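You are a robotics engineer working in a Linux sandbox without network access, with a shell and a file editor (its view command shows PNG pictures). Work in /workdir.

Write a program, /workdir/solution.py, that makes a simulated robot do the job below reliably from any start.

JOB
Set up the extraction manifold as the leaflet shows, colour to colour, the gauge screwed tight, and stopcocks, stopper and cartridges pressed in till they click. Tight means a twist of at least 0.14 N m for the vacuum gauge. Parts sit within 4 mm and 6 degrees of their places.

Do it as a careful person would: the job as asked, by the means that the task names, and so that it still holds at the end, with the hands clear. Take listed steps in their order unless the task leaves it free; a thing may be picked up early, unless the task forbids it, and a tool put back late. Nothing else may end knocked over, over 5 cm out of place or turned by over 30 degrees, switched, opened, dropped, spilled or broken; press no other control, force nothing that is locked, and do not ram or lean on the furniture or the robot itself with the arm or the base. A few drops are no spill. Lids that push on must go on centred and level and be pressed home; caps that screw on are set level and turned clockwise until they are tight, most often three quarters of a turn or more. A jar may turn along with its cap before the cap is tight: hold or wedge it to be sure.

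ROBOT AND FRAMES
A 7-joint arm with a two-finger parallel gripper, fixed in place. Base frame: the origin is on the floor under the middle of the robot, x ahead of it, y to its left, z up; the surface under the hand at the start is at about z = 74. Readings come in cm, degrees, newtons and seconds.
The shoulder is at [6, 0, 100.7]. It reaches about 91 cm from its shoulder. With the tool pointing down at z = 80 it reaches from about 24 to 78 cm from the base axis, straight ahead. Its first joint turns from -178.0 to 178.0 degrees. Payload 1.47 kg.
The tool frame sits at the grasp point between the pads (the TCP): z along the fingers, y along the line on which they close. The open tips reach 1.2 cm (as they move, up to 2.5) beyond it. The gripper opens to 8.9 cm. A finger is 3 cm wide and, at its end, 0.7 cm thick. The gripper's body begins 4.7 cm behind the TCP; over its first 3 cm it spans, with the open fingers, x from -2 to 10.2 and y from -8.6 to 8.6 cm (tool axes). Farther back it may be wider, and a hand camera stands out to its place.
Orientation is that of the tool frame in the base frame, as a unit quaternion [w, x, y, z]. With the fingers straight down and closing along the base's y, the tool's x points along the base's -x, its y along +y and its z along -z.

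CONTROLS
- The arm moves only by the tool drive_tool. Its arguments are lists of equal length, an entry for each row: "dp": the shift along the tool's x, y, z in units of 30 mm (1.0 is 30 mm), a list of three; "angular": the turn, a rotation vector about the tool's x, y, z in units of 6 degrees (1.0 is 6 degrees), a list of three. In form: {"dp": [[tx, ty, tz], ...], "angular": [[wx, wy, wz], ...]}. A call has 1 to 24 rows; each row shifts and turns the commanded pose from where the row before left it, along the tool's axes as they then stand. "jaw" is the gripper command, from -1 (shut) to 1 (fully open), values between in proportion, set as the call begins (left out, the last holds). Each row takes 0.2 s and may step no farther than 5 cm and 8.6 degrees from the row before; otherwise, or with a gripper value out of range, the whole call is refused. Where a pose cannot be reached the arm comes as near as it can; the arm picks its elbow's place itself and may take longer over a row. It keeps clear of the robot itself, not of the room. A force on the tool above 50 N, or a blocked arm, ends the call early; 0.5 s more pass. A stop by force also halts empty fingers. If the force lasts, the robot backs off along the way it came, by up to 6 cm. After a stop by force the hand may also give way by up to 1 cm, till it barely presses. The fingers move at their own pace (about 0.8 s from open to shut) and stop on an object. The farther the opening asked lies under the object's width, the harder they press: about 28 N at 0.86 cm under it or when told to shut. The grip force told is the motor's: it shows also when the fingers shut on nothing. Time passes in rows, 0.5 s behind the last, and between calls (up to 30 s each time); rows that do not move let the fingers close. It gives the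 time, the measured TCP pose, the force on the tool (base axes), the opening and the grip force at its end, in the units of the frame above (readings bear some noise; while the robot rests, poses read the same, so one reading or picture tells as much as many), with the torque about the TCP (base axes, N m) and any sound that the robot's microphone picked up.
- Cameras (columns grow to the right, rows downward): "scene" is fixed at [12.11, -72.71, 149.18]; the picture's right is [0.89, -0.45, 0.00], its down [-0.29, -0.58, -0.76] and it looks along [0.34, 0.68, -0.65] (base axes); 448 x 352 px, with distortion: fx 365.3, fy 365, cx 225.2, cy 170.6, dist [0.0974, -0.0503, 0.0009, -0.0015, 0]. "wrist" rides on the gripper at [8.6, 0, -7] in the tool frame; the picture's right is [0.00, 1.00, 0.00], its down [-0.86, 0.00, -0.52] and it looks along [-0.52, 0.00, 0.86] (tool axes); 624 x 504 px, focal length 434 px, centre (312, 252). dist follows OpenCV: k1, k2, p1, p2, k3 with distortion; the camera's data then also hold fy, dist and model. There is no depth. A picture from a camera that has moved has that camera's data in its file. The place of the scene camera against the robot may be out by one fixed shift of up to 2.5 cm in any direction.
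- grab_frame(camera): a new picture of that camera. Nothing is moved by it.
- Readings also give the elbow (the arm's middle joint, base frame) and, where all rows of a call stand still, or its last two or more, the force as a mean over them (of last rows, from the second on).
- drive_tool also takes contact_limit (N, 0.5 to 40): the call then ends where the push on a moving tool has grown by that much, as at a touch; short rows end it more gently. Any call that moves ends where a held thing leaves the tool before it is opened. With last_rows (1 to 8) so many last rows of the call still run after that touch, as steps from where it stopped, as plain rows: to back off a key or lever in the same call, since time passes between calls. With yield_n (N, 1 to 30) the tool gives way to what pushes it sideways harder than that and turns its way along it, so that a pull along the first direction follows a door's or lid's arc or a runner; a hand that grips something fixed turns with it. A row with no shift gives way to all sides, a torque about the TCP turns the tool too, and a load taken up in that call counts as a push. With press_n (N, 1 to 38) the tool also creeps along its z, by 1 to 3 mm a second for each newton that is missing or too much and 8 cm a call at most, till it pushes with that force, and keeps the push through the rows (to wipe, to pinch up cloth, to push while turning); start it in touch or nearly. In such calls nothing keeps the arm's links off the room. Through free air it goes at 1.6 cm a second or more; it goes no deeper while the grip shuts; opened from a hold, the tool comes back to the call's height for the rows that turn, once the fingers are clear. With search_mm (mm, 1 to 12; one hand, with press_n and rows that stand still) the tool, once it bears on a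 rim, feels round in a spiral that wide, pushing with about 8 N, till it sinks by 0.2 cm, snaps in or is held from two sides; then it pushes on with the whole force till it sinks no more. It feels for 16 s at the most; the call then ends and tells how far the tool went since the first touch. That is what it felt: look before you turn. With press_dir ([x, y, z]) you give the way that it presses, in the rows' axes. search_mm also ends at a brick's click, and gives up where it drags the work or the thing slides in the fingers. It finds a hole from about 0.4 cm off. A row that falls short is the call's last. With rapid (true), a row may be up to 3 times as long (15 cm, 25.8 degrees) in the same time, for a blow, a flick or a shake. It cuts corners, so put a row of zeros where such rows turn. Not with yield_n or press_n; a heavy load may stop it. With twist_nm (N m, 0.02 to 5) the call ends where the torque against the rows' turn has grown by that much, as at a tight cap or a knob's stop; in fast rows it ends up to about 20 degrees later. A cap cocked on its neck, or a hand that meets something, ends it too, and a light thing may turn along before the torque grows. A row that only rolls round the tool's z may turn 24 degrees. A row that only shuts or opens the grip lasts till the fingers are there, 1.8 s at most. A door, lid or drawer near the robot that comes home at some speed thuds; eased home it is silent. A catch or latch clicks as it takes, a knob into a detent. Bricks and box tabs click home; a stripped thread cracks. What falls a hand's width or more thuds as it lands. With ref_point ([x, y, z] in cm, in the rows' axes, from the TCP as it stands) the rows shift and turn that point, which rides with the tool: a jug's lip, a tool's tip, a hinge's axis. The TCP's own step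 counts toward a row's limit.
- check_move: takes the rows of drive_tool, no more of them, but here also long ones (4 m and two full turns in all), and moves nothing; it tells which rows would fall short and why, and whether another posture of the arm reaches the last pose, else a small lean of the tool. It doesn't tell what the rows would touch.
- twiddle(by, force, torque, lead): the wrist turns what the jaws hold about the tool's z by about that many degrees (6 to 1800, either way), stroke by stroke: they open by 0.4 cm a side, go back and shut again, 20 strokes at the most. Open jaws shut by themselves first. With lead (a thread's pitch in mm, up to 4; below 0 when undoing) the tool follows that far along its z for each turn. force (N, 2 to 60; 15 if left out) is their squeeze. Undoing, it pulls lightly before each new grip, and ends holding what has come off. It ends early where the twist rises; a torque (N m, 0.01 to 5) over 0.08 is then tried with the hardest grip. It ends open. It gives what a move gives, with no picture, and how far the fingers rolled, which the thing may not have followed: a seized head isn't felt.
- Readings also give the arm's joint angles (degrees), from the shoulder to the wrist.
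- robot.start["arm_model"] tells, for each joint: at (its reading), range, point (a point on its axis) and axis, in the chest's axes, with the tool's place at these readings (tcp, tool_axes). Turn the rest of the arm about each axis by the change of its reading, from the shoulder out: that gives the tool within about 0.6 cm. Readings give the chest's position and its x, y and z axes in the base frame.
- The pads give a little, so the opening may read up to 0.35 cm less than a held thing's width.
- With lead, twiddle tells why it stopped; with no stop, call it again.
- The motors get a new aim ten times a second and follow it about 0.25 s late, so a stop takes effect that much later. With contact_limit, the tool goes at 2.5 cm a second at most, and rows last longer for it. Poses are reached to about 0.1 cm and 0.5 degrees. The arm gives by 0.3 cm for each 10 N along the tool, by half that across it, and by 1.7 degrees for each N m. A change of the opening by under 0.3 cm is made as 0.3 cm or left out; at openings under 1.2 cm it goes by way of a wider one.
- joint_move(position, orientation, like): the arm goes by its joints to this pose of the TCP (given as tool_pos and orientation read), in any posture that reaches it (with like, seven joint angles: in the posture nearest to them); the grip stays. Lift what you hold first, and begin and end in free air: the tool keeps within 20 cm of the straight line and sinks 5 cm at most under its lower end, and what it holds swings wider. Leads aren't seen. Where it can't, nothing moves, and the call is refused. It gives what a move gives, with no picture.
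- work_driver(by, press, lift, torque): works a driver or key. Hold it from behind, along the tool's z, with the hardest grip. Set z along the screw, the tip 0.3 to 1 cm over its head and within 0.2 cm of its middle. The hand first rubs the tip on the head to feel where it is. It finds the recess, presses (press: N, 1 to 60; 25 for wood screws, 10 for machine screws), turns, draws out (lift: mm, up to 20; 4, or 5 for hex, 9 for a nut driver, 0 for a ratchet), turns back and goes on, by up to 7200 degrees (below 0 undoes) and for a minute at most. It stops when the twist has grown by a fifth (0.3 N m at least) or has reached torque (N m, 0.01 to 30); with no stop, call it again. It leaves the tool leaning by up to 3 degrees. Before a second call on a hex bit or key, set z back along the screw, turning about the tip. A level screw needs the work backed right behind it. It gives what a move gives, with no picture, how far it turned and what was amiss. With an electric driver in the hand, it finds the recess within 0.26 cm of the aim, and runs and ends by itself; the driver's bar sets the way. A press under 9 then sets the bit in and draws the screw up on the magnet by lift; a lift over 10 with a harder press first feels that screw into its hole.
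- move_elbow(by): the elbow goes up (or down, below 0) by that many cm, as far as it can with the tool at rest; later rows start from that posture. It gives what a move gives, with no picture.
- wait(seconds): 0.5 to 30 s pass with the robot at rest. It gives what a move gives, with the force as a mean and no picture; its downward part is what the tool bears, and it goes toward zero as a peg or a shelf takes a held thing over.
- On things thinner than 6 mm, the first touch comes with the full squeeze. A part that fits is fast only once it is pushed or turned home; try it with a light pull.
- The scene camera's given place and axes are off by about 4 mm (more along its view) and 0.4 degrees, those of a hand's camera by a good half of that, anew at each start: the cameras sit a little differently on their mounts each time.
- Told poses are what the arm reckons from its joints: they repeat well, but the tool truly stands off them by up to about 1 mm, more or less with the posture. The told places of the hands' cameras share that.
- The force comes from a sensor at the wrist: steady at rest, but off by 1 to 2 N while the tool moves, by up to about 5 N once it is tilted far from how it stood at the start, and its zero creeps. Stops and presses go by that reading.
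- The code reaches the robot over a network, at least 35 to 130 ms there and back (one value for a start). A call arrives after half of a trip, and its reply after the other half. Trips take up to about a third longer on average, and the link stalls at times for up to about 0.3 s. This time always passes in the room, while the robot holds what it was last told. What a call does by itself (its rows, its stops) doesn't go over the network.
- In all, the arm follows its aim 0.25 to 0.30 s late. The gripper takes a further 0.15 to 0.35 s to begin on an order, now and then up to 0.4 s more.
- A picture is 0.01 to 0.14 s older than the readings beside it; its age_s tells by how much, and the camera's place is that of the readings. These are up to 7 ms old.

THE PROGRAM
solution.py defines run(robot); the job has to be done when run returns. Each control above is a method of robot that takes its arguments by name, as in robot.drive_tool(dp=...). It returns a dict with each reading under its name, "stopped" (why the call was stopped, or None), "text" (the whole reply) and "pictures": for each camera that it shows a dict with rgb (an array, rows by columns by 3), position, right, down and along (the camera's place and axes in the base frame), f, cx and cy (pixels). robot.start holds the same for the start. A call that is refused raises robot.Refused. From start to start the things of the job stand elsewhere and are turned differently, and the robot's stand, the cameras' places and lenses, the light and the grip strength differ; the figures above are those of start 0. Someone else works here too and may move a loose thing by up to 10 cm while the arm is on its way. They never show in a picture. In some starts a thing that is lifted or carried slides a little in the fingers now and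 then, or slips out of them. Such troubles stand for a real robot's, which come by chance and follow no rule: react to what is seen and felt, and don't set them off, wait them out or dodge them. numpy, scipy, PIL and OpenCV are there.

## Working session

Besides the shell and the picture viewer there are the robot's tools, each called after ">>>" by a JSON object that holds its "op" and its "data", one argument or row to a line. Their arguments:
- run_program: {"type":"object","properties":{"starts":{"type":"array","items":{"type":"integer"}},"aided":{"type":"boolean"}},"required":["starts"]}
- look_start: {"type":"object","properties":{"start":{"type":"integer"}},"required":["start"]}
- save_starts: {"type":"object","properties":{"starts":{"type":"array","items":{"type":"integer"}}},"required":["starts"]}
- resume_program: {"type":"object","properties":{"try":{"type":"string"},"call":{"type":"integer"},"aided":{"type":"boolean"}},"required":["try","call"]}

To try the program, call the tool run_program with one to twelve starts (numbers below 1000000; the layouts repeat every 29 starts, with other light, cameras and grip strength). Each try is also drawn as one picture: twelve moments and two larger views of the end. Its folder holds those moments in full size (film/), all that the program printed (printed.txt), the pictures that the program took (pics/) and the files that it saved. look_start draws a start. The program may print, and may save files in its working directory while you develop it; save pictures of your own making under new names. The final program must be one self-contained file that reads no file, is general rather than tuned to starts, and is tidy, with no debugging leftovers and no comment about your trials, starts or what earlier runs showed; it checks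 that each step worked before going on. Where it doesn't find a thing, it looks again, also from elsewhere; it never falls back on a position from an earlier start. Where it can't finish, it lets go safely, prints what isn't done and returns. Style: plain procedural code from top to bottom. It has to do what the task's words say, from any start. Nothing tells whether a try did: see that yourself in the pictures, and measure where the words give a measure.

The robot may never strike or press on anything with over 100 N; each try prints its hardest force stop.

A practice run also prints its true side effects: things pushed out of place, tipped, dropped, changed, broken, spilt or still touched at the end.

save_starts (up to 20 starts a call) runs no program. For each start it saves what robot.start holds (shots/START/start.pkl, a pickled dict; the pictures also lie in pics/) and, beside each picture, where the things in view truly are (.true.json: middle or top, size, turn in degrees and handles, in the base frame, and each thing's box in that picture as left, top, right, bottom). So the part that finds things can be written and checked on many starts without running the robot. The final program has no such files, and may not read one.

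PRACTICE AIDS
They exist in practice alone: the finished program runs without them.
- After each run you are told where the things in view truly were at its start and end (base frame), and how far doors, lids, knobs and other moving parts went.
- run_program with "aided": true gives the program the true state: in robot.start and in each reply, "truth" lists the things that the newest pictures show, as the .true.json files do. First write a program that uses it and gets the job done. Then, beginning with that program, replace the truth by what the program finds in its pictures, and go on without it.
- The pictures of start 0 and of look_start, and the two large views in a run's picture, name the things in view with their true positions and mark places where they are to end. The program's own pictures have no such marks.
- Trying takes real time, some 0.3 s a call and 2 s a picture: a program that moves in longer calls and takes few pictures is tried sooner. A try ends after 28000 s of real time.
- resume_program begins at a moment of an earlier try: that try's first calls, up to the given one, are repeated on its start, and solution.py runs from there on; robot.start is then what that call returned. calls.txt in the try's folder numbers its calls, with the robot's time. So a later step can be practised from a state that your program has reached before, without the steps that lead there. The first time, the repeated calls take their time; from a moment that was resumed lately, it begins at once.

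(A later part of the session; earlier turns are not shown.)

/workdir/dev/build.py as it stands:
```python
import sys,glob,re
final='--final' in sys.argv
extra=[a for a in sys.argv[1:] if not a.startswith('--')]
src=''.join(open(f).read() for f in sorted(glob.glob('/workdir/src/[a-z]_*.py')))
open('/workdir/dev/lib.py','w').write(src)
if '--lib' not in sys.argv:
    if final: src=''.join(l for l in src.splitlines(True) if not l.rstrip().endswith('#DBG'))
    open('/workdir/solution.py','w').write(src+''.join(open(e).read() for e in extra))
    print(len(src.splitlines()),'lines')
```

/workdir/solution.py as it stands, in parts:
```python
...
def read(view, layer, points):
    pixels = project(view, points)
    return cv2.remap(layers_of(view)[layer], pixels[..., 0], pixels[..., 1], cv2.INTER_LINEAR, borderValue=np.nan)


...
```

```bash
cd /workdir; cat src/d_motion.py src/e_looking.py
```

```text
# ---------------------------------------------------------------- moving

OPEN = 3.0    # with this much room all round, the arm may swing by its joints
WIDE = 8.88   # the jaws' full opening
STILL = [[0.0, 0.0, 0.0]]


def note(text):  #DBG
    STATE.setdefault("log", []).append(f"{STATE.get('calls', 0)} t{STATE['reading']['t']:.0f} {text}")  #DBG
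    if "robot" in STATE: open("log.txt", "a").write(STATE["log"][-1] + "\n")  #DBG
  #DBG
  #DBG
def order(control, **arguments):
    """Give the robot an order, listen for a click, and notice if the load has slipped out."""
    try:
        reply = STATE["reading"] = getattr(STATE["robot"], control)(**arguments)
    except STATE["robot"].Refused as refusal:
        raise ValueError(f"a move was refused: {refusal}") from None
    STATE["calls"] = STATE.get("calls", 0) + 1  #DBG
    if reply.get("stopped") or reply.get("heard"): note(f"{control}: {str(reply.get('stopped'))[:60]} heard {reply.get('heard')} F{reply['ft_force']} at {reply['tool_pos']}")  #DBG
    STATE["clicked"] |= "snap" in str(reply.get("heard"))
    name = STATE["held"]
    if name:
        THINGS[name] = tool_pose() @ STATE["grip"]
        if reply["finger_gap"] < 0.5 or "left the tool" in str(reply["stopped"]):
            STATE["held"] = None
            mark_fallen(name, True)
            raise RuntimeError(f"the {name} slipped out of the fingers")
    return reply


def set_jaws(gap):
    if abs(gap - STATE["reading"]["finger_gap"]) > 0.25:
        order("drive_tool", dp=STILL, angular=STILL, jaw=float(np.clip(2 * gap / WIDE - 1, -1, 1)))


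def follow(poses, **options):
    """Drive the tool through these poses, one for each row; tells whether it got to the end."""
    for first in range(0, len(poses), 24):
        chain = [tool_pose()] + poses[first:first + 24]
        steps = [inverse(a) @ b for a, b in zip(chain, chain[1:])]
        if order("drive_tool", dp=[(step[:3, 3] / 3).tolist() for step in steps],
                 angular=[(turn_between(np.eye(4), step) / 6).tolist() for step in steps], **options)["stopped"]:
            return False
    return True


def line(start, end, step):
    spin = turn_between(start, end)
    count = int(max(apart(start, end) / step, np.linalg.norm(spin) / 5)) + 1
    return [shift((end - start)[:3, 3] * share) @ start @ turn(spin, share)
            for share in np.arange(1, count + 1) / count]


def glide(goal, step=1.5, **options):
    return follow(line(tool_pose(), goal, step), **options)


def settle(goal, point=(0, 0, 2)):
    """Go to a pose nearby and correct it till this point of the tool is truly there."""
    for _ in range(3):
        if not glide(goal, 0.5, contact_limit=6):
            return False
        if np.linalg.norm(apply(tool_pose(), point) - apply(goal, point)) < 0.05:
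            break
    return True


def room_at(boxes, pose, joints=None):
    """The room left round the hand as it is now, and round what it holds."""
    load = apply(STATE["grip"], load_points(STATE["held"])) if STATE["held"] else None
    return clearance(boxes, pose, STATE["reading"]["finger_gap"], load, joints)


def way_out(boxes, pose):
    """The nearest pose in the open to which a straight line leads from here, or the roomiest such."""
    first = room_at(boxes, pose)
    inward, back = -way(bearing(pose[:3, 3])[0]), -pose[:3, 2]
    ends = [(min(first, OPEN), 0, pose)]
    for cost, direction in enumerate([Z, Z + back, back, Z + inward, Z + 3 * inward] * int(first < OPEN)):
        for length in range(1, 25):
            end = shift(unit(direction) * length) @ pose
            room = room_at(boxes, end)
            if room < min(first, 0.3) - 0.3 or room == -9 and length > 2:
                break
            ends.append((min(room, OPEN), -length - 2 * cost, end))
            if room >= OPEN:
                break
    return max(ends, key=lambda end: end[:2])[2]


def raised(pose, height):
    """The posture for this pose higher up, and as much nearer the robot as the arm needs; or None."""
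    inward = -way(bearing(pose[:3, 3])[0])
    options = (posture(shift(Z * height + inward * nearer) @ pose) for nearer in (0, 3, 6, 10, 15, 20, -5))
    return next((joints for joints in options if joints is not None), None)


def swing(start, end):
    """The postures on the way from one to the other, a few degrees apart."""
    return np.linspace(start, end, 2 + int(np.degrees(np.abs(end - start).max()) / 3))[1:]


def legs(start, end):
    """The postures that split a swing so that, in each leg, the tool keeps close to a straight line."""
    path = np.array([forward(joints)[0][:3, 3] for joints in np.linspace(start, end, 9)])
    if np.linalg.norm(path - np.linspace(path[0], path[-1], 9), axis=1).max() < 4:
        return [end]
    return legs(start, (start + end) / 2) + legs((start + end) / 2, end)


def ladder(joints, is_clear):
    """Postures that take the tool straight up from this one, as far as that is clear."""
    rungs = [joints]
    while len(rungs) < 9:
        higher = solve(shift(3 * Z) @ forward(rungs[-1])[0], rungs[-1])
        if higher is None or not all(map(is_clear, swing(rungs[-1], higher))):
            break
        rungs.append(higher)
    return rungs


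def explore(start, end, is_clear):
    """Grow two trees of clear postures at random till they meet; gives the postures between their roots."""
    random, room = np.random.default_rng(0), np.radians([20, 35, 15, 35, 40, 40, 30])
    ladders = ladder(start, is_clear), ladder(end, is_clear)
    low = np.maximum(np.vstack(ladders).min(0) - room, ARM["limits"][:, 0] + 0.1)
    high = np.minimum(np.vstack(ladders).max(0) + room, ARM["limits"][:, 1] - 0.1)
    trees = [[rungs[:i + 1] for i in range(len(rungs))] for rungs in ladders]
    for attempt in range(3000):
        target = random.uniform(low, high)
        for tree, steps in zip(trees[::(-1) ** attempt], (4, 99)):
            branch = min(tree, key=lambda branch: np.linalg.norm(branch[-1] - target))
            reached = list(itertools.takewhile(is_clear, swing(branch[-1], target)[:steps]))
            if not reached:
                break
            target = reached[-1]
            tree.append(branch + [target])
        if np.allclose(trees[0][-1][-1], trees[1][-1][-1]):
            return trees[0][-1][1:] + trees[1][-1][-2:0:-1]
    raise RuntimeError("there is no clear way for the arm")


def plan_swings(boxes, goal):
    """Poses and postures that lead clear of everything from the present one to the goal."""
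    here, start, end = tool_pose(), joint_angles(), posture(goal)
    ends = [(start, room_at(boxes, here, start)), (end, room_at(boxes, goal, end))]

    def is_clear(joints):
        offs = [np.degrees(np.abs(joints - one).max()) for one, _ in ends]
        needed = min(OPEN - 1, *[room - 0.4 + off / 30 for off, (_, room) in zip(offs, ends)])
        return room_at(boxes, forward(joints)[0], joints) > needed and mast_room(joints) > -3

    def joined(*stops):
        return all(stop is not None for stop in stops) and all(
            is_clear(joints) for a, b in zip(stops, stops[1:]) for joints in swing(a, b))

    def routes():
        yield []
        for extra in (2, 6, 12):
            over = [raised(pose, max(here[2, 3], goal[2, 3]) + extra - pose[2, 3]) for pose in (here, goal)]
            yield from (over[:1], over[1:], over)

    stops = next((route for route in routes() if joined(start, *route, end)), None)
    if stops is None:
        stops, rest = [], explore(start, end, is_clear) + [end]
        while len(rest) > 1:
            last = next((i for i in range(len(rest))[::-1] if joined(([start] + stops)[-1], rest[i])), 0)
            stops, rest = stops + rest[:-1][last:last + 1], rest[last + 1:]
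        note(f"way explored {len(stops)}")  #DBG
    stops = [stop for a, b in zip([start] + stops, stops + [end]) for stop in legs(a, b)]
    return [(forward(stop)[0], stop) for stop in stops[:-1]] + [(goal, end)]


def travel(goal):
    """Go out into the open, swing over, and come in to the goal along a straight line."""
    boxes = surroundings()
    if room_at(boxes, goal) < -0.5:
        raise RuntimeError("there is no room for the hand")
    near = apart(tool_pose(), goal) < 16 and np.linalg.norm(turn_between(tool_pose(), goal)) < 20
    needed = min(1.0, room_at(boxes, tool_pose(), joint_angles()) - 0.2, room_at(boxes, goal) - 0.2)
    if not (near and all(room_at(boxes, pose) > needed for pose in line(tool_pose(), goal, 1.5))):
        out = way_out(boxes, tool_pose())
        if apart(out, tool_pose()) > 0.5 and not glide(out, contact_limit=12):
            raise RuntimeError("the hand met something on its way out")
        for pose, joints in plan_swings(boxes, way_out(boxes, goal)):
            try:
                arrived = not order("joint_move", position=pose[:3, 3].tolist(), orientation=quaternion(pose),
                                    like=np.degrees(joints).tolist())["stopped"]
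            except ValueError as error:
                note(f"refused {str(error)[:150]}")  #DBG
                path = [forward(step)[0] for step in swing(joint_angles(), joints)[:-1]] + [pose]
                arrived = follow([part for a, b in zip([tool_pose()] + path, path) for part in line(a, b, 3)])
            if np.degrees(np.abs(joint_angles() - joints).max()) > 6: note(f"deviates {np.degrees(joint_angles()).round()} {np.degrees(joints).round()}")  #DBG
            if not arrived:
                raise RuntimeError("the arm was stopped on its way")
    guard = {"contact_limit": 8} if room_at(boxes, goal) < OPEN else {}
    if apart(tool_pose(), goal) > 0.3 and not glide(goal, **guard):
        raise RuntimeError("the hand met something on its way in")


# ---------------------------------------------------------------- looking

SURVEYED = ["lid", "rack", "tank", "leaflet", "cartridge stand", "tube stand", "stopcock stand",
            *[f"{colour} {kind}" for kind in ("cartridge", "stopcock") for colour in HUES],
            "gauge", "gauge stand", "stopper"]


def look():
    order("wait", seconds=0.5)
    picture = STATE["robot"].grab_frame(camera="wrist")["pictures"]["wrist"]
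    STATE["calls"] += 1  #DBG
    pickle.dump(dict(picture={k: v for k, v in picture.items() if k != "rgb"}, things=THINGS, on=ON, done=DONE, reading={k: v for k, v in STATE["reading"].items() if k not in ("pictures", "truth", "text")}, state={k: v for k, v in STATE.items() if k not in ("robot", "reading", "log", "found")}), open(f"v{STATE['calls']:04d}.pkl", "wb"))  #DBG
    return make_view(picture)


def viewpoint(point, distance, orientation, above):
    """The tool pose that shows a point this many degrees above the middle of the picture."""
    camera = orientation @ STATE["mount"]
    sight = camera[:3, :3] @ [0, -np.sin(np.radians(above)), np.cos(np.radians(above))]
    return shift(point - distance * sight - camera[:3, 3]) @ orientation


def look_at(name, point, distance, tilts=(0, 15, -15, 30), turns=(0, 45, -45, 90, -90), easy=False):
    """A view of a point of this thing from above, as near to the first choices as there is room for.

    For an easy one, poses come first in which the arm has much room and is not folded up.
    """
    boxes, blinds = surroundings(), surroundings(name, *riders_of(name), *bases_of(name))
    if STATE["held"] in ("rack", "lid"):
        poses = [viewpoint(point, distance + more, turn(Z, spin) @ frame(tool_pose()[:3, :3]), 24)
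                 for more in (0, 5, 10, 15) for spin in (0, 30, -30, 60, -60, 90, -90, 135, -135, 180)]
    else:
        distance, above = (distance + 6, 14) if STATE["held"] else (distance, 6)
        choices = [*itertools.product((0, 4, 8, 14), tilts, turns),
                   *itertools.product((0, 8, 14), (0, -15, 15, -30), (0, 45, -45, 90, -90, 135, -135))]
        poses = [viewpoint(point, distance + more, hand(bearing(point)[0] + spin, 25 + tilt), above)
                 for more, tilt, spin in choices]
    for margin, room, fold in [(1.0, OPEN + 1, 155)] * easy + [(1.0, 1.5, 180), (-9.0, 1.5, 180)]:
        for pose in poses:
            sight = np.linspace(point + 2 * Z, (pose @ STATE["mount"])[:3, 3], 30)
            if (distances(blinds, sight).min() > margin and room_at(boxes, pose) > room
                    and (STATE["held"] or clearance(boxes, pose, WIDE) > room) and posture(pose)[3] < np.radians(fold)):
                travel(pose)
                if not STATE["held"]:
                    set_jaws(WIDE)
                return look()
    raise RuntimeError(f"there is no place from which to see the {name}")


def overview(angle, outer):
    """A view from high up over the table's outer or inner half at this bearing."""
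    orientation = hand(angle, 45 if outer else 20)
    eye = ARM["points"][0] * (1, 1, 0) + way(angle) * (55 if outer else 50) + Z * (TABLE + 41)
    travel(shift(eye - apply(orientation, STATE["mount"][:3, 3])) @ orientation)
    if not STATE["held"]:
        set_jaws(WIDE)
    return look()


def survey(offset):
    """Views of the whole table; the tank, which stands in its middle, tells how far it goes each way."""
    views = [overview(angle + offset, outer) for outer, angle in
             ((0, 46), (0, 23), (0, 0), (1, 0), (1, 23), (1, 46))]
    tanks = [THINGS["tank"]] if "tank" in THINGS else find(views, "tank")
    facing = heading(tanks[0][:3, 1]) if tanks else 23.0
    left = [angle + offset for angle in (69, 92) if angle + offset < min(facing + 72, 97)]
    right = [angle + offset for angle in (-23, -46, -69) if angle + offset > facing - 66]
    stations = ([(1, angle) for angle in left] + [(0, angle) for angle in left[::-1] + right]
                + [(1, angle) for angle in right[::-1] if angle > facing - 52])
    return views + [overview(angle, outer) for outer, angle in stations]


def sightings(views, name, anywhere=False, least=0.55):
    """Where the views may show a thing. One that is part of a stack is found by the stack's plainest member."""
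    if name == "leaflet":
        return find_leaflet(views) if "tank" in THINGS else []
    if name not in THINGS:
        return find(views, name)
    root = root_of(name)
    mark = "gauge" if root == "tank" and "gauge" in DONE else root
    old, poses = THINGS[mark], []
    heights = [TABLE if mark == root else old[2, 3] - PARTS["gauge"][2]]
    if mark == root and kind_of(mark) in PARTS and (anywhere or old[2, 3] > TABLE + 2):
        heights = floors()
    for floor in heights:
        for pose in find(views, mark, None if anywhere else middle(mark), floor, least):
            if mark in ("gauge", "gauge stand") and not lying(pose):
                pose = level(pose[:3, 3], heading(old[:3, 0]))
            elif mark in HOLES and pose[:3, 0] @ old[:3, 0] < 0:
                pose = pose @ turn(Z, 180)
            if mark == root or not lying(pose):
                poses.append(pose @ inverse(old) @ THINGS[name])
    return poses


def on_tip(view, name):
    """Where the view may show a dropped part that has stayed upright, in a free place near where it fell."""
    (layer, _, largest, *_), _, own = templates(name)[0]
    down, length, boxes = -own[0, 3], PARTS[kind_of(name)][2], surroundings(name)
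    return [level(point + Z * down, 0) for floor in floors()
            for point in blobs(view, layer, 0.6, largest, floor + length - down)
            if floor == max(floors(point)) and np.linalg.norm((point - middle(name))[:2]) < 6
            and distances(boxes, np.array([[*point[:2], floor + 1]]))[0] > 0.8]


def notice(views, known):
    """Measure what is close to a lying part. Someone may have moved others: note those now plainly elsewhere."""
    around, loose = apply(THINGS[known], load_points(known)), lying(THINGS[known])
    for name in SURVEYED:
        if name in THINGS and name not in (known, "leaflet", "tank", STATE["held"], *ON):
            moved = [pose for pose in sightings(views, name, least=0.8)[:1] if apart(pose, THINGS[name]) > 1.5]
            close = loose and distances(stack([(THINGS[name], BOXES[kind_of(name)][0])]), around).min() < 2.5
            if (moved or close) and not measure(views, name, least=0.6) and moved and measure(views, name, moved, 0.65):
                print(f"The {name} has been moved.")


def rides(name):
    """Whether a thing is found by what it stands on. The closed lid is not, since it hides the tank."""
    return name in ON and not (name == "lid" and name in DONE)


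def inspect(name):
    """Take a close look at a thing and measure it; tells whether it was there."""
    kind = kind_of(name)
    if kind in ("tank", "brass"):
        point, distance = ((3, 0, 11), 29) if kind == "tank" else (GAUGE_PORT, 20)
        views = [look_at(name, apply(THINGS[name], point), distance)]
    elif kind in PARTS and kind != "gauge" and name in ON:
        views = [look_at(name, THINGS[name][:3, 3] - 2 * Z, 20, (30, -25, 15, 40))]
    else:
        views = [look_at(name, middle(name), 22 if kind in PARTS else 28, easy=True)]
    guesses = [] if rides(name) else sightings(views, name)
    found = measure(views, name, guesses + [THINGS[name]])
    if not found and kind in CLICKING and name not in ON:
        found = measure(views, name, on_tip(views[0], name), 0.38)
    notice(views, name)
    return found


def search(name, views):
    """Take a close look at each place where the views may show a thing; tells whether it was in one of them."""
    root = root_of(name)
    last = THINGS[root]
    for pose in sightings(views, name, anywhere=True):
        move_to(root, pose @ inverse(THINGS[name]) @ THINGS[root])
        if inspect(name):
            return True
    move_to(root, last)
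    return False


def locate(name):
    """Make a thing's pose exact. Where it has gone, look farther and farther afield."""
    if name == "tank" and "lid" in DONE:
        name = "lid"
    if inspect(name):
        return
    if rides(name):
        locate(ON[name])
        if inspect(name) or name in ("brass", *DONE):
            return
        mark_fallen(name, False)
    note(f"searching {name}")  #DBG
    if not (search(name, [look_at(name, middle(name), 34, easy=True)])
            or search(name, survey(11)) or search(name, survey(-5))):
        raise RuntimeError(f"the {name} is not to be found")


def calibrate():
    """Work out how the camera truly sits on the hand, from several views of one row of holes."""
    name = "stopcock stand"
    for _ in range(3):
        STATE["correction"] = np.eye(4)
        locate(name)
        views = [look_at(name, middle(name), 22, (tilt, tilt / 2, 0), (spin, 0.7 * spin, 0.4 * spin))
                 for spin, tilt in ((0, -25), (70, -15), (110, 15), (0, 25), (-70, -15), (-110, 15))]
        pose, share = fit(views, name, level(THINGS[name][:3, 3] * (1, 1, 0) + Z * TABLE, heading(THINGS[name][:3, 0])),
                          np.eye(3), (1, 1, 0.1, 0.3, 0.3, 3), (16, 12, 8, 5, 3, 2, 2), calibrate=True)
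        note(f"calibrate {share:.2f} {pose[:3, 3].round(2)} {STATE['correction'][:3, 3].round(2)}")  #DBG
        if share > 0.75:
            STATE["calibrated"] = True
            return move_to(name, pose)
    raise RuntimeError("the camera could not be calibrated")


def look_across(stand, height, tilts):
    """A slanting view that shows the things in a stand side by side."""
    locate(stand)
    point = THINGS[stand][:3, 3] + height * Z
    across = wrap(2 * (heading(THINGS[stand][:3, 1]) - bearing(point)[0])) / 2
    return look_at(stand, point, 26, tilts, (across, across / 2, 0))


def colour_at(view, colour, point, radius):
    """How much of this colour the view shows on the near side of an upright part, round this point of its axis."""
    near = heading(camera_of(view)[:3, 3] - point)
    points = [point + radius * way(near + aside) + Z * up for aside in (-25, 0, 25) for up in (-0.3, 0.3)]
    return np.nan_to_num(read(view, colour, np.array([points]))).mean()


def search_stand(name):
    """Look for a part in the holes of its stand."""
    for stand in [base for base in sockets_for(name) if base in HOLES]:
        view = look_across(stand, 4, (30, 40, -25, 20))
        measure([view], stand)
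        guesses = [THINGS[stand] @ seat for seat in seats(name, stand) if heading(seat[:3, 0]) == 0]
        guesses = [pose for pose in guesses if name == "stopper"
                   or colour_at(view, colour_of(name), pose[:3, 3] - 1.5 * Z, PARTS[kind_of(name)][0]) > 0.4]
        ON[name] = stand
        if not guesses or not measure([view], name, guesses, 0.6):
            del ON[name]


def map_table():
    """Note where the table ends and the places on it that may be used, going by the things that were found."""
    THINGS.pop("table's end", None)
    points = np.vstack([apply(THINGS[name], corners(BOXES[kind_of(name)][0])) for name in THINGS])
    THINGS["table's end"] = THINGS["tank"] @ shift(X * (apply(inverse(THINGS["tank"]), points)[:, 0].max() + 12))
    hull = cv2.convexHull(np.float32(points[:, :2]))
    grid = spots(np.arange(-30, 80, 3.0), np.arange(-70, 80, 3.0), TABLE)
    STATE["spots"] = np.array([spot for spot in grid if 34 < bearing(spot)[1] < 66
                               and cv2.pointPolygonTest(hull, spot[:2].tolist(), True) > 4])


def take_stock():
    """Find everything on the table and in the stands."""
    for offset in (0, 11, -5):
        views = survey(offset)
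        for name in [name for name in SURVEYED if name not in THINGS]:
            for pose in sightings(views, name)[:1]:
                THINGS[name] = pose
                if name == "tank":
                    THINGS["brass"], ON["brass"] = pose, "tank"
        if "tank" in THINGS and "stopcock stand" in THINGS:
            map_table()
            if not STATE["calibrated"]:
                calibrate()
            for name in [name for name in SURVEYED if name not in THINGS and kind_of(name) in CLICKING]:
                search_stand(name)
        missing = [name for name in SURVEYED if name not in (*THINGS, "leaflet", "gauge stand", "cartridge stand")]
        if not missing:
            break
    else:
        raise RuntimeError("not found: " + ", ".join(missing))
    if "gauge stand" in THINGS or not lying(THINGS["gauge"]):    # where it is not seen, the gauge may stand in it
        place = THINGS.get("gauge stand", THINGS["gauge"])
        THINGS["gauge stand"] = level((*place[:2, 3], TABLE), heading(THINGS["stopcock stand"][:3, 0]))


def read_tubes():
    """Tell from the coloured bands which tube stands in which hole."""
    stand, places = "tube stand", HOLES["tube stand"][0]
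    for tilts in ((30, 40, 20), (-25, -15), (20, 10)):
        view = look_across(stand, 8, tilts)
        shown = {colour: [colour_at(view, colour, apply(THINGS[stand], (x, 0, 8.4)), 0.8) for x in places]
                 for colour in HUES}
        colours = max(itertools.permutations(HUES), key=lambda row: sum(shown[row[i]][i] for i in range(5)))
        note(f"tubes {colours} {[round(float(shown[c][i]), 2) for i, c in enumerate(colours)]}")  #DBG
        if all(shown[colour][i] > 0.5 for i, colour in enumerate(colours)):
            for colour, x in zip(colours, places):
                THINGS[f"{colour} tube"], ON[f"{colour} tube"] = THINGS[stand] @ shift((x, 0, 10.5)), stand
            return
    raise RuntimeError("the tubes' colours could not be read")
```

```bash
cd /workdir; cat src/f_planning.py; cat src/h_steps.py
```

```text
# ---------------------------------------------------------------- choosing how to hold and where to put

# How far the fingers come down a standing part and along a lying one; their pitches and offsets on a standing one.
FROM_ABOVE = {"tube": 2.0, "gauge": 1.9, "stopcock": 0.7, "stopper": 1.3, "cartridge": 4.05}
FROM_BEHIND = {"tube": 2.5, "gauge": 1.4, "stopcock": 0.4, "stopper": 0.45, "cartridge": 2.9}
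SLANTS = {"tube": list(itertools.product((0, 10, 20, -10), (0, 0.5, -0.5))),
          "gauge": [(0, 0), (20, 0), (40, 0), (-20, 0)], "stopcock": [(0, 0)], "stopper": [(0, 0)],
          "cartridge": [(-30, 2.15), (-38, 1.75), (-45, 1.4)]}    # these keep beside its flange
FINS = {"rack": (11.3, 4.0, 2.8, 2.8), "lid": (6.6, 4.4, 1.25, 2.2)}    # height, length, grip on faces and on ends
LOOSE = 0.9    # how far the jaws open to let go


def depth_in(name, base):
    return SEATS[kind_of(name), kind_of(base)][1] if base else 0.0


def holding(point, orientation, width, cost, fitting):
    """A hold that has the fingers' lowest part at this point. A fitting one lets the part be put in its seat."""
    corner = 1.6 * np.sign(np.round(orientation[2, 0], 2))
    return dict(tool=shift(point) @ orientation @ shift((corner, 0, -fingertip(width))),
                width=width, cost=cost, fitting=fitting)


def holds(name):
    """The ways to take a thing as it now rests, in the frame of its site, the plainest first."""
    kind, pose = kind_of(name), THINGS[name]
    if kind in FINS:
        top, length, on_faces, on_ends = FINS[kind]
        return [holding(Z * (top - grip), hand(angle + side, pitch), width, cost + abs(pitch) / 15, True)
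                for pitch in (0, 12, 24, 36, 48, -12, -24) for side in (0, 180)
                for angle, width, grip, cost in ((90, 1.2, on_faces, 0), (0, length, on_ends, 2))]
    radius, body, length = PARTS[kind]
    if not lying(pose):
        pitch_0, aside_0 = SLANTS[kind][0]
        point = apply(inverse(site(pose)) @ pose, -Z * FROM_ABOVE[kind])
        return [holding(point + way(angle) * aside, hand(angle, pitch), 2 * radius,
                        abs(pitch - pitch_0) / 5 + abs(aside - aside_0) / 2
                        + abs(wrap(angle - 180)) / 10 * (kind == "stopcock"), True)
                for pitch, aside in SLANTS[kind] for angle in range(0, 360, 15)]
    low = -Z * (LYING[kind][0] - max(0.1, radius - 1) - 0.1 * (pose[2, 3] > TABLE + 2.5))
    found = [holding(X * FROM_BEHIND[kind] + low, hand(0, pitch), 2 * radius, abs(pitch - 60) / 5, True)
             for pitch in ((60, 52, 66, 45) if body > 4 else (60, 66, 54))]
    across = 2.05 if kind == "stopcock" and abs(pose[2, 0]) < 0.6 else 2 * radius
    waist = {"stopcock": 2.0, "cartridge": 3.6}.get(kind, body / 2)
    for angle, pitch in itertools.product(range(0, 360, 15), (0, 10, 20, 40, 55, -10, -20, -27, -35)):
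        sine, cosine = np.abs(way(angle)[1::-1])
        endwise = length * sine + across * cosine < (across + 3.2 * sine) / max(cosine, 0.01)
        width = length * sine + across * cosine if endwise else (across + 3.2 * sine) / cosine
        cost = abs(pitch) / 20 + 12 * sine * cosine + 3 * endwise
        insets = (0, 1.1, -1.1) if pitch == 0 else (0.2 * np.sign(pitch), 11 / pitch, 21 / pitch)
        alongs = (0,) if endwise or body < 3 else (0, 1, -1) if body < 4 else (0, 1.2, -1.2, 2.2, -2.2)
        found += [holding(X * (length / 2 if endwise else waist + along) + low - inset * way(angle), hand(angle, pitch),
                          width, cost + abs(along) + abs(inset), False)
                  for inset in insets for along in alongs if width < 8]
    return found


def effort(boxes, pose, gap, away):
    """How awkward it is for the hand to be at this pose and to draw away from it; infinite if it cannot."""
    room = np.inf
    for share in (0, 1, 0.5, 0.2):
        room = min(room, clearance(boxes, shift(away * share) @ pose, gap, low=True))
        if room < -0.05:
            return np.inf
    *_, twist, bend, roll = np.degrees(posture(pose))
    strain = (abs(twist) + abs(roll)) / 120 + np.clip((35 - bend) / 20, 0, 2)
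    return 3 * max(0, 0.6 - room) + 0.5 * max(0, 2 - room) + strain


def rate(boxes, pose, hold):
    """The hold on a thing at this pose, with the opening and the way in that suit it best, and its whole cost."""
    tool, best = site(pose) @ hold["tool"], dict(hold, cost=np.inf)
    if clearance(boxes, tool, hold["width"] + 0.6, low=True) < -0.05:
        return best
    failures = sum(apart(tool, old) < 0.8 and np.linalg.norm(turn_between(tool, old)) < 5 for old in STATE["failed"])
    for slant, (play, extra) in itertools.product((0, 1, 9), ((1.4, 0), (0.9, 1), (0.6, 2))):
        cost = hold["cost"] + 5 * failures + extra + min(slant, 2)
        if best["cost"] > cost + 1:
            away, opening = 5 * unit(Z - slant * tool[:3, 2]), min(hold["width"] + play, WIDE)
            cost += effort(boxes, tool, opening, away)
            if cost < best["cost"]:
                best = dict(hold, cost=cost, opening=opening, away=away)
    return best


def rank(boxes, pose, options, margin):
    """The holds that come within this margin of the best, rated and in order."""
    rated, least = [], np.inf
    for hold in sorted(options, key=lambda hold: hold["cost"]):
        if hold["cost"] < least + margin:
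            rated.append(rate(boxes, pose, hold))
            least = min(least, rated[-1]["cost"])
    return sorted(rated, key=lambda hold: hold["cost"])


def best_seat(name, grip, width, base):
    """The seat in this base that is easiest to reach with this grip: its cost and its pose there."""
    upright_only = base == home_of(name) and kind_of(name) in ("gauge", "stopcock")
    if base not in THINGS or (kind_of(name), kind_of(base)) not in SEATS or upright_only and grip[2, 2] > -0.99:
        return np.inf, None
    boxes, away, best = surroundings(name), Z * (depth_in(name, base) + 4), (np.inf, None)
    for seat in seats(name, base):
        cost = effort(boxes, THINGS[base] @ seat @ inverse(grip), width + LOOSE, away)
        if base == "stopcock stand" and cost < best[0]:    # it is to be taken again with its knob to the camera
            again = holding(-Z * FROM_ABOVE["stopcock"], hand(180), 1.2, 0, True)["tool"]
            cost += min(effort(boxes, THINGS[base] @ seat @ again, 2.6, 5 * Z), 8)
        best = min(best, (cost, seat), key=lambda one: one[0])
    return best


def best_spot(name, grip, width, rest, next_hold):
    """A free place on the table for a thing that rested like this, where the next hold on it comes easy."""
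    boxes, load, best = surroundings(name), load_points(name), (np.inf, None)
    centre = corners(BOXES[kind_of(name)][0]).mean(0)
    here = apply(rest, centre) * (1, 1, 0)
    if lying(rest):
        here[2] = at_rest(name, rest)[2, 3] - LYING[kind_of(name)][0] - TABLE
    places = STATE["spots"] * (1, 1, 0)
    costs = (np.linalg.norm(places - here, axis=1) / 40
             + np.maximum(0, 5 - distances(boxes, STATE["spots"] + Z)) / 2
             + 4 * sum(np.linalg.norm((places - old)[:, :2], axis=1) < 5 for old in STATE["tried"]))
    for first, spot in sorted(zip(costs, places), key=lambda one: one[0])[:60]:
        for spin in range(0, 360, 30):
            pose = level(spot, bearing(spot)[0] + spin - heading(site(rest)[:3, 0])) @ shift(-here) @ rest
            if first + 1 < best[0] and distances(boxes, apply(pose, load)).min() > 1.5:
                cost = first + effort(boxes, site(pose) @ next_hold["tool"], next_hold["width"] + 1.4, 5 * Z)
                if cost < best[0]:
                    cost += effort(boxes, pose @ inverse(grip), width + LOOSE, 5 * Z)
                    best = min(best, (cost, pose), key=lambda one: one[0])
    return best


def best_move(name, aside):
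    """The cost of the best hold on a thing, that hold, the base to take it to and its pose there."""
    pose, options = THINGS[name], holds(name)
    boxes = surroundings(name) if kind_of(name) in PARTS else surroundings()
    fitting = rank(boxes, pose, [hold for hold in options if hold["fitting"]], 6)
    best, home = (np.inf, None, None, None), home_of(name)
    stand = [(4, f"{kind_of(name)} stand")] * (kind_of(name) != "cartridge")
    for detour, base in [(0, home), *stand, (10 + 3 * len(STATE["tried"]), None)]:
        stays = base == ON.get(name, "") and (base != home or kind_of(name) == "stopcock")
        if best[0] < detour or stays or base is None and name in ON or base and aside:
            continue
        ranked = fitting if base or kind_of(name) in FINS else rank(
            boxes, pose, [hold for hold in options if not hold["fitting"]], 0)
        for tried, hold in enumerate(ranked):
            if detour + hold["cost"] >= best[0] or best[0] < np.inf and tried > (12 if base else 1):
                break
            grip = inverse(site(pose) @ hold["tool"]) @ pose
            cost, seat = (best_seat(name, grip, hold["width"], base) if base
                          else best_spot(name, grip, hold["width"], pose, options[0]))
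            best = min(best, (detour + hold["cost"] + cost, hold, base, seat), key=lambda one: one[0])
    return best


def plan(name, aside=False):
    """The next move of a thing, or one that only sets it aside: hold, base (None for the table) and pose there."""
    for ease, berth in ((1, 0.15), (0, 0.15), (0, -0.25)):
        ARM.update(ease=ease, berth=berth)
        cost, hold, base, seat = best_move(name, aside)
        if cost < np.inf:
            note(f"plan {name} -> {base} cost {cost:.1f} ease {ease} berth {berth} hold {hold['cost']:.1f} w{hold['width']:.1f} pitch {np.degrees(np.arcsin(hold['tool'][2, 0])):.0f} head {heading(hold['tool'][:3, 0]):.0f} seat {seat[:3, 3].round(1)} {heading(site(seat)[:3, 0]):.0f}")  #DBG
            ARM["ease"] -= 0.2    # leeway for the small corrections that come on the way
            return hold, base, seat
    return None


def neighbours(name):
    """The other parts that lie close to a thing, the nearest first."""
    around = apply(THINGS[name], load_points(name))
    gaps = {other: distances(stack([(pose, BOXES[kind_of(other)][0])]), around).min()
            for other, pose in THINGS.items() if other != name and lying(pose)}
    return [other for other in sorted(gaps, key=gaps.get) if gaps[other] < 5]


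# ---------------------------------------------------------------- the job

STEPS = ["gauge", "rack", *[f"{colour} tube" for colour in HUES], "lid", "stopper",
         *[f"{colour} {kind}" for kind in ("stopcock", "cartridge") for colour in HUES]]


def advance(name):
    """Take a part one move nearer its place: home, to a stand on the way, or to a handier place on the table."""
    if is_home(name) and kind_of(name) in ("stopper", "cartridge"):
        push_home(name)
    elif not is_home(name) or kind_of(name) in ("gauge", "stopcock"):
        move = plan(name)
        if move:
            carry(name, *move)
        elif name == "lid" and bearing(THINGS[name][:3, 3])[1] > 70:
            pull_lid_near()
        else:
            make_room(name)
        return move is not None and move[1] != home_of(name)
    return False


def install(name):
    """Move a part till it is home. After any trouble, look at it afresh."""
    kind, troubles, seen, STATE["tried"] = kind_of(name), 0, False, []
    for _ in range(24):
        try:
            if STATE["held"]:
                put_back(STATE["held"])
            if not seen and (troubles or home_of(name) in ("tank", "brass")):
                locate("tank")
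            if not seen and troubles in (4, 7) and name not in ON:    # something else may have been taken for it
                seen = search(name, survey(0))
            if not seen:
                locate(name)
            seen = advance(name)
            if kind in ("rack", "tube", "lid") and is_home(name):
                DONE.add(name)
        except (RuntimeError, ValueError) as trouble:
            print(f"At the {name}: {trouble}.")
            note(f"TROUBLE {name}: {trouble}")  #DBG
            troubles, seen = troubles + 1 + 4 * ("to be found" in str(trouble)), False
        if name in DONE:
            return
        if troubles > 9:
            break
    raise RuntimeError(f"the {name} could not be put in its place")


def stand_clear():
    """Set down what is still held and take the hand away from the work."""
    try:
        if STATE["held"]:
            put_back(STATE["held"])
        overview(bearing(THINGS["tank"][:3, 3])[0] if "tank" in THINGS else 0, False)
    except (RuntimeError, ValueError) as trouble:
        print(f"While standing clear: {trouble}.")


def run(robot):
    STATE.update(robot=robot, reading=robot.start, held=None, clicked=False, turned=False, failed=[],
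                 correction=np.eye(4), calibrated=False)
    STATE["mount"] = inverse(tool_pose()) @ told_camera(robot.start["pictures"]["wrist"])
    load_arm(robot.start)
    try:
        take_stock()
        note("survey done")  #DBG
        read_tubes()
        for name in STEPS:
            note(f"=== {name}")  #DBG
            install(name)
    except (RuntimeError, ValueError) as trouble:
        print(f"Stopped: {trouble}.")
    stand_clear()
    undone = [name for name in STEPS if name not in DONE]
    print("Not done: " + ", ".join(undone) if undone else "The manifold is set up.")
```

```bash
cd /workdir; cat src/g_handling.py; ls runs | tail -20
```

```text
# ---------------------------------------------------------------- taking and putting

HOPS = [(0, 0), (1, 0), (-1, 0), (0, 1), (0, -1), (2, 0), (-2, 0), (1, 1), (-1, -1), (1, -1), (-1, 1), (3, 0), (-3, 0)]
THREAD = 0.45    # how far the gauge sinks as it is screwed in


def rise(height):
    if not glide(shift(Z * height) @ tool_pose(), 0.6, contact_limit=12):
        raise RuntimeError("the hand met something as it rose")


def lower(goal, mouth=0.0):
    """Go straight down to a little under a pose till something is felt, slowly at the mouth and at the end."""
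    height, poses = (tool_pose() - goal)[2, 3], []
    while height > -0.35:
        height -= 0.06 if height < 0.7 or abs(height - mouth) < 0.55 else 0.3
        poses.append(shift(Z * height) @ goal)
    return not follow(poses, contact_limit=3)


def press(force, rows=6):
    """Push straight down with this force, giving way to the sides."""
    order("drive_tool", dp=STILL * rows, angular=STILL * rows, press_n=force, yield_n=2,
          press_dir=(-tool_pose()[2, :3]).tolist())
    note(f"press {force} F{STATE['reading']['ft_force']} at {THINGS[STATE['held']][:3, 3].round(2) if STATE['held'] else 0}")  #DBG


def grasp(name, hold):
    """Come in over a thing, look once more and close the jaws on it."""
    set_jaws(hold["opening"])
    before = site(THINGS[name])
    travel(shift(hold["away"]) @ before @ hold["tool"])
    if not measure([look()], name):
        locate(name)
        set_jaws(hold["opening"])
    spun = np.linalg.norm(turn_between(before, site(THINGS[name])))
    if apart(before, THINGS[name]) > 1 or spun > (40 if name in ON else 20):
        raise RuntimeError(f"the {name} was not where it had been")
    goal = site(THINGS[name]) @ hold["tool"]
    STATE["failed"].append(goal)
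    travel(shift(hold["away"]) @ goal)
    glide(shift(0.1 * hold["away"]) @ goal, 0.5, contact_limit=4)
    if hold["fitting"] and lying(THINGS[name]) and name != "gauge" and lower(goal):
        error = Z * np.clip((tool_pose() - goal)[2, 3] + 0.18, -0.2, 0.2)
        note(f"touch {(tool_pose() - goal)[2, 3] + 0.18:.2f}")  #DBG
        THINGS[name], goal = shift(error) @ THINGS[name], shift(error) @ goal
    settle(goal)
    if apart(tool_pose(), goal) > (0.35 if hold["fitting"] else 0.6):
        raise RuntimeError(f"the fingers met something beside the {name}")
    gap = order("drive_tool", dp=STILL, angular=STILL, jaw=-1)["finger_gap"]
    note(f"gap {gap} for {hold['width']}")  #DBG
    if gap < 0.5 or hold["fitting"] and not -0.5 < gap - hold["width"] < 0.3:
        set_jaws(hold["opening"])
        raise RuntimeError(f"the fingers did not get a true hold on the {name}")
    error = inverse(tool_pose()) @ goal    # the jaws centre and square the thing; the rest of the error stays
    grip = shift(error[:3, 3] * (1, 0, 1)) @ turn(Y, turn_between(np.eye(4), error)[1]) @ inverse(goal) @ THINGS[name]
    if hold["fitting"] and kind_of(name) in PARTS:
        lean = np.cross(grip[:3, 2], Y) * np.degrees(grip[1, 2])
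        grip = shift(grip[:3, 3] * (1, 0, 1)) @ turn(lean, -1) @ frame(grip[:3, :3])
    STATE.update(held=name, grip=grip, width=max(gap, hold["width"] - 0.2), rest=THINGS[name], source=ON.pop(name, None))


def let_go(base):
    name, STATE["held"] = STATE["held"], None
    if base:
        ON[name] = base
    set_jaws(STATE["width"] + LOOSE)
    rise(5)


def check_handle(view, name):
    """Measure the held stopcock. If it has spun in the fingers, it has to be taken afresh."""
    before = THINGS[name]
    scores = [handle_score(view, name, before @ turn(Z, spin)) for spin in range(0, 360, 6)]
    note(f"handle gain {max(scores[3:-2]) - scores[0]:.0f} at {6 * np.argmax(scores)}")  #DBG
    measure([view], name)
    if max(scores[3:-2]) > scores[0] + 100 or abs(turn_between(before, THINGS[name])[2]) > 10:
        STATE["failed"].pop()
        raise RuntimeError(f"the {name} has turned in the fingers")


def guide_to(base):
    """The thing that best shows where a base is."""
    return "lid" if kind_of(base) == "stopcock" else base


def line_up(name, base, seat):
    """Bring the held part over its seat, and measure both with the hand turned as it will be."""
    def hover():
        return shift(Z * (depth_in(name, base) + 1.5)) @ THINGS[base] @ seat @ inverse(STATE["grip"])

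    def lookout(higher):
        """The nearest pose, if there is one, that shows the seat's mouth from this much over the hovering one."""
        mouth, boxes = apply(THINGS[base] @ seat, Z * (depth_in(name, base) - length)), surroundings()
        poses = [viewpoint(mouth, distance, frame(hover()[:3, :3]), 20) for distance in (16, 19, 22, 26, 30, 35)]
        return [pose for pose in poses if (pose - hover())[2, 3] > higher and room_at(boxes, pose) > 1.5][:1]

    if base == "tank":
        dial = THINGS["gauge"]
        view = look_at("gauge", dial[:3, 3], 24)
        in_view = np.isfinite(read(view, "light", apply(dial, circle(0, 0, 2))[None])).all()
        if in_view and (not measure([view], "gauge") or apart(dial, THINGS["gauge"]) > 0.4):
            raise RuntimeError("the tank was not where it had been")
        travel(hover())
        measure([look()], name)
        return travel(hover())
    length, guide = PARTS[kind_of(name)][2], guide_to(base)
    if root_of(base) == "tank":    # someone may have moved the manifold, so look from over its top first
        if not lookout(length - depth_in(name, base) + 0.5): note("way none high N")  #DBG
        for pose in lookout(length - depth_in(name, base) + 0.5):
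            travel(pose)
            if not measure([look()], guide):
                locate(guide)
    for _ in range(2):
        views = []
        for pose in lookout(-9) + [hover()]:
            travel(pose)
            views.append(look())
        if (kind_of(name), base) == ("stopcock", "lid"):
            check_handle(views[-1], name)
        else:
            measure(views[-1:], name)
        if measure(views, guide) and (base == guide or measure(views, base)):
            return None
        locate(guide)
    raise RuntimeError(f"the {base} could not be measured")


def sink(name, target):
    """Press the held part lightly for as long as it sinks; gives its height over the target."""
    before, height = np.inf, (THINGS[name] - target)[2, 3]
    while 0.15 < height < before - 0.1:
        press(7, min(24, 5 + int(3 * height)))
        before, height = height, (THINGS[name] - target)[2, 3]
    return height


def press_till_click(name, forces):
    for force in forces:
        if not STATE["clicked"]:
            press(force)
    press(2, 4)
    if STATE["clicked"]:
        DONE.add(name)
    return STATE["clicked"]


def stands_loose(name, target):
    """Whether a stopper or stopcock that has not clicked is so far in its socket that it can be let go."""
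    if kind_of(name) == "cartridge" or not measure([look()], name):
        return False
    off = apply(THINGS[name] - target, -Z * PARTS[kind_of(name)][2])
    note(f"loose {off.round(2)}")  #DBG
    return np.hypot(*off[:2]) < 0.35 and abs(off[2]) < 0.3


def insert(name, base, seat):
    """Lower the held part into its seat. Where it meets the rim, try again to each side.

    On the manifold it may also feel round for the hole; the stands are too light for that.
    """
    kind, thread, STATE["clicked"] = kind_of(name), THREAD * (base == "brass"), False
    depth, clicks = depth_in(name, base) - thread, kind in CLICKING and base not in HOLES
    end, inside = -Z * (PARTS[kind][2] if kind in PARTS else 0), min(0.4, depth / 2)
    stride = 0.14 if base == "stopcock stand" else 0.25
    for hop in HOPS[:5] if clicks else HOPS:
        target = shift(Z * thread) @ THINGS[base] @ seat
        goal, tip = target @ inverse(STATE["grip"]), apply(STATE["grip"], end)
        goal = shift(apply(turn(Z, heading(goal[:3, 0])), (*hop, 0)) * stride) @ goal
        settle(shift(Z * (depth + 0.35)) @ goal, tip)
        lower(goal, depth)
        height = (THINGS[name] - target)[2, 3]
        note(f"hop {hop} h{height:.2f} off {(apply(tool_pose(), tip) - apply(goal, tip))[:2].round(2)}")  #DBG
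        if clicks or kind not in CLICKING or height < depth - 0.12:
            height = sink(name, target)
        if clicks and height > inside:
            order("drive_tool", dp=STILL * 4, angular=STILL * 4, press_n=9, search_mm=2.5,
                  press_dir=(-tool_pose()[2, :3]).tolist())
            note(f"search h{(THINGS[name] - target)[2, 3]:.2f} off {(apply(tool_pose(), tip) - apply(goal, tip))[:2].round(2)}")  #DBG
            height = sink(name, target)
        if not clicks and height < inside:
            return
        if clicks and (-0.9 < height < depth - 0.2 or STATE["clicked"]):
            if press_till_click(name, (12, 18, 24, 30)) or stands_loose(name, target):
                return
        rise(max(depth + 0.6 - (THINGS[name] - target)[2, 3], 0.5))
        view = look()
        measure([view], name)
        if base != "tank":
            measure([view], guide_to(base), least=0.7)
    raise RuntimeError(f"the {name} would not go into the {base}")


def push_home(name):
    """Press on the top of a part that stands loose in its socket with the shut fingertips, till it clicks."""
    boxes = surroundings(name)
    goal = min((shift(THINGS[name][:3, 3]) @ hand(angle) @ shift(-Z * fingertip(0)) for angle in range(0, 360, 15)),
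               key=lambda pose: effort(boxes, pose, 0, 4 * Z))
    travel(shift(3 * Z) @ goal)
    set_jaws(0)
    settle(shift(0.6 * Z) @ goal)
    STATE["clicked"] = False
    lower(goal)
    clicked = press_till_click(name, (15, 22, 29, 36))
    rise(4)
    if not clicked:
        raise RuntimeError(f"the {name} did not click")


def screw_tight():
    """Turn the gauge till the twist is well over what is asked. If it binds at once, it is askew: undo it."""
    STATE["held"], ON["gauge"], rolled, tight = None, "brass", 0, False
    for _ in range(4):
        if not tight:
            reply = order("twiddle", by=1080, force=15, torque=0.2, lead=1)
            rolled, tight = rolled + reply["fingers rolled"], "rose to the torque" in str(reply["stopped"])
            note(f"twiddle {rolled} {reply['stopped']}")  #DBG
    if tight and rolled < 200 and not STATE["turned"]:
        order("twiddle", by=-rolled - 120, force=25, lead=-1)
        set_jaws(STATE["width"] + LOOSE)
    elif tight:
        DONE.add("gauge")
    STATE["turned"] = True
    rise(5)


def put(name, base, seat):
    """Set the held thing into a seat of this base, or down on the table; let go, and see how it stands."""
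    if base is None:
        seat = site(seat) @ inverse(site(STATE["rest"])) @ STATE["rest"]
        goal = seat @ inverse(STATE["grip"])
        STATE["tried"].append(seat[:3, 3])
        travel(shift(2.5 * Z) @ goal)
        lower(goal)
    else:
        line_up(name, base, seat)
        insert(name, base, seat)
    if base == "brass":
        screw_tight()
    else:
        let_go(base)
    THINGS[name] = THINGS[base] @ seat if base else seat
    if not measure([look()], name) and name not in DONE:
        locate(name)
    if base: note(f"seated {name} {(inverse(THINGS[base] @ seat) @ THINGS[name])[:3, 3].round(2)} {turn_between(THINGS[base] @ seat, THINGS[name]).round(1)}")  #DBG
    if kind_of(name) in CLICKING and name not in DONE and is_home(name):
        push_home(name)


def carry(name, hold, base, seat):
    """Take a thing and put it in a seat. Unless all of that works, the hold stays on the list of failed ones."""
    grasp(name, hold)
    rise(depth_in(name, STATE["source"]) + 0.8)
    put(name, base, seat)
    STATE["failed"].pop()


def put_back(name):
    """Set the held thing down where it is safe: in the stand that it came from, or on the table."""
    base = STATE["source"]
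    if base:
        cost, seat = best_seat(name, STATE["grip"], STATE["width"], base)
    else:
        same = dict(tool=inverse(site(STATE["rest"])) @ STATE["rest"] @ inverse(STATE["grip"]), width=STATE["width"])
        cost, seat = best_spot(name, STATE["grip"], STATE["width"], STATE["rest"], same)
    try:
        if cost < np.inf:
            put(name, base, seat)
    finally:
        if STATE["held"]:
            put(name, None, STATE["rest"])


def pull_lid_near():
    """Pinch an end port of the lid, whose grip is out of reach, and slide it toward the robot."""
    pose, boxes, load = THINGS["lid"], surroundings("lid"), load_points("lid")
    hold = rank(boxes, pose, [holding((x, 0, 4.15), hand(angle, pitch), 1.3, pitch / 15, False) for x in (-8.5, 8.5)
                              for angle in range(0, 360, 15) for pitch in (24, 36, 48, 60)], 0)[0]
    for length, aside in itertools.product((12, 8, 4), (0, 25, -25, 50, -50)):
        slide = -length * way(bearing(pose[:3, 3])[0] + aside)
        if hold["cost"] < np.inf and all(
                distances(boxes, apply(shift(slide * share) @ pose, load)).min() > 1.5
                and clearance(boxes, shift(slide * share) @ pose @ hold["tool"], 2.5) > 0.5 for share in (0.3, 0.6, 1)):
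            grasp("lid", hold)
            glide(shift(slide + 0.1 * Z) @ tool_pose(), 0.5, contact_limit=10)
            return let_go(None)
    raise RuntimeError("the lid is out of reach")


def make_room(name):
    """Set aside a part that lies in the way of the hand."""
    for other in neighbours(name):
        locate(other)
        move = plan(other, aside=True)
        if move:
            return carry(other, *move)
    raise RuntimeError(f"there is no way to take the {name}")
026_start20
026_start22
027_start19
027_start22
027_start23
027_start24
027_start25
028_start116
028_start117
028_start118
028_start119
028_start120
028_start121
028_start122
028_start123
028_start124
028_start125
028_start126
028_start127
029_start126
```

```bash
cd /workdir; python dev/build.py; python -c "import ast;ast.parse(open('solution.py').read())"; tail -5 solution.py; cp -r src src_030
```

```text
1993 lines
    except (RuntimeError, ValueError) as trouble:
        print(f"Stopped: {trouble}.")
    stand_clear()
    undone = [name for name in STEPS if name not in DONE]
    print("Not done: " + ", ".join(undone) if undone else "The manifold is set up.")
```

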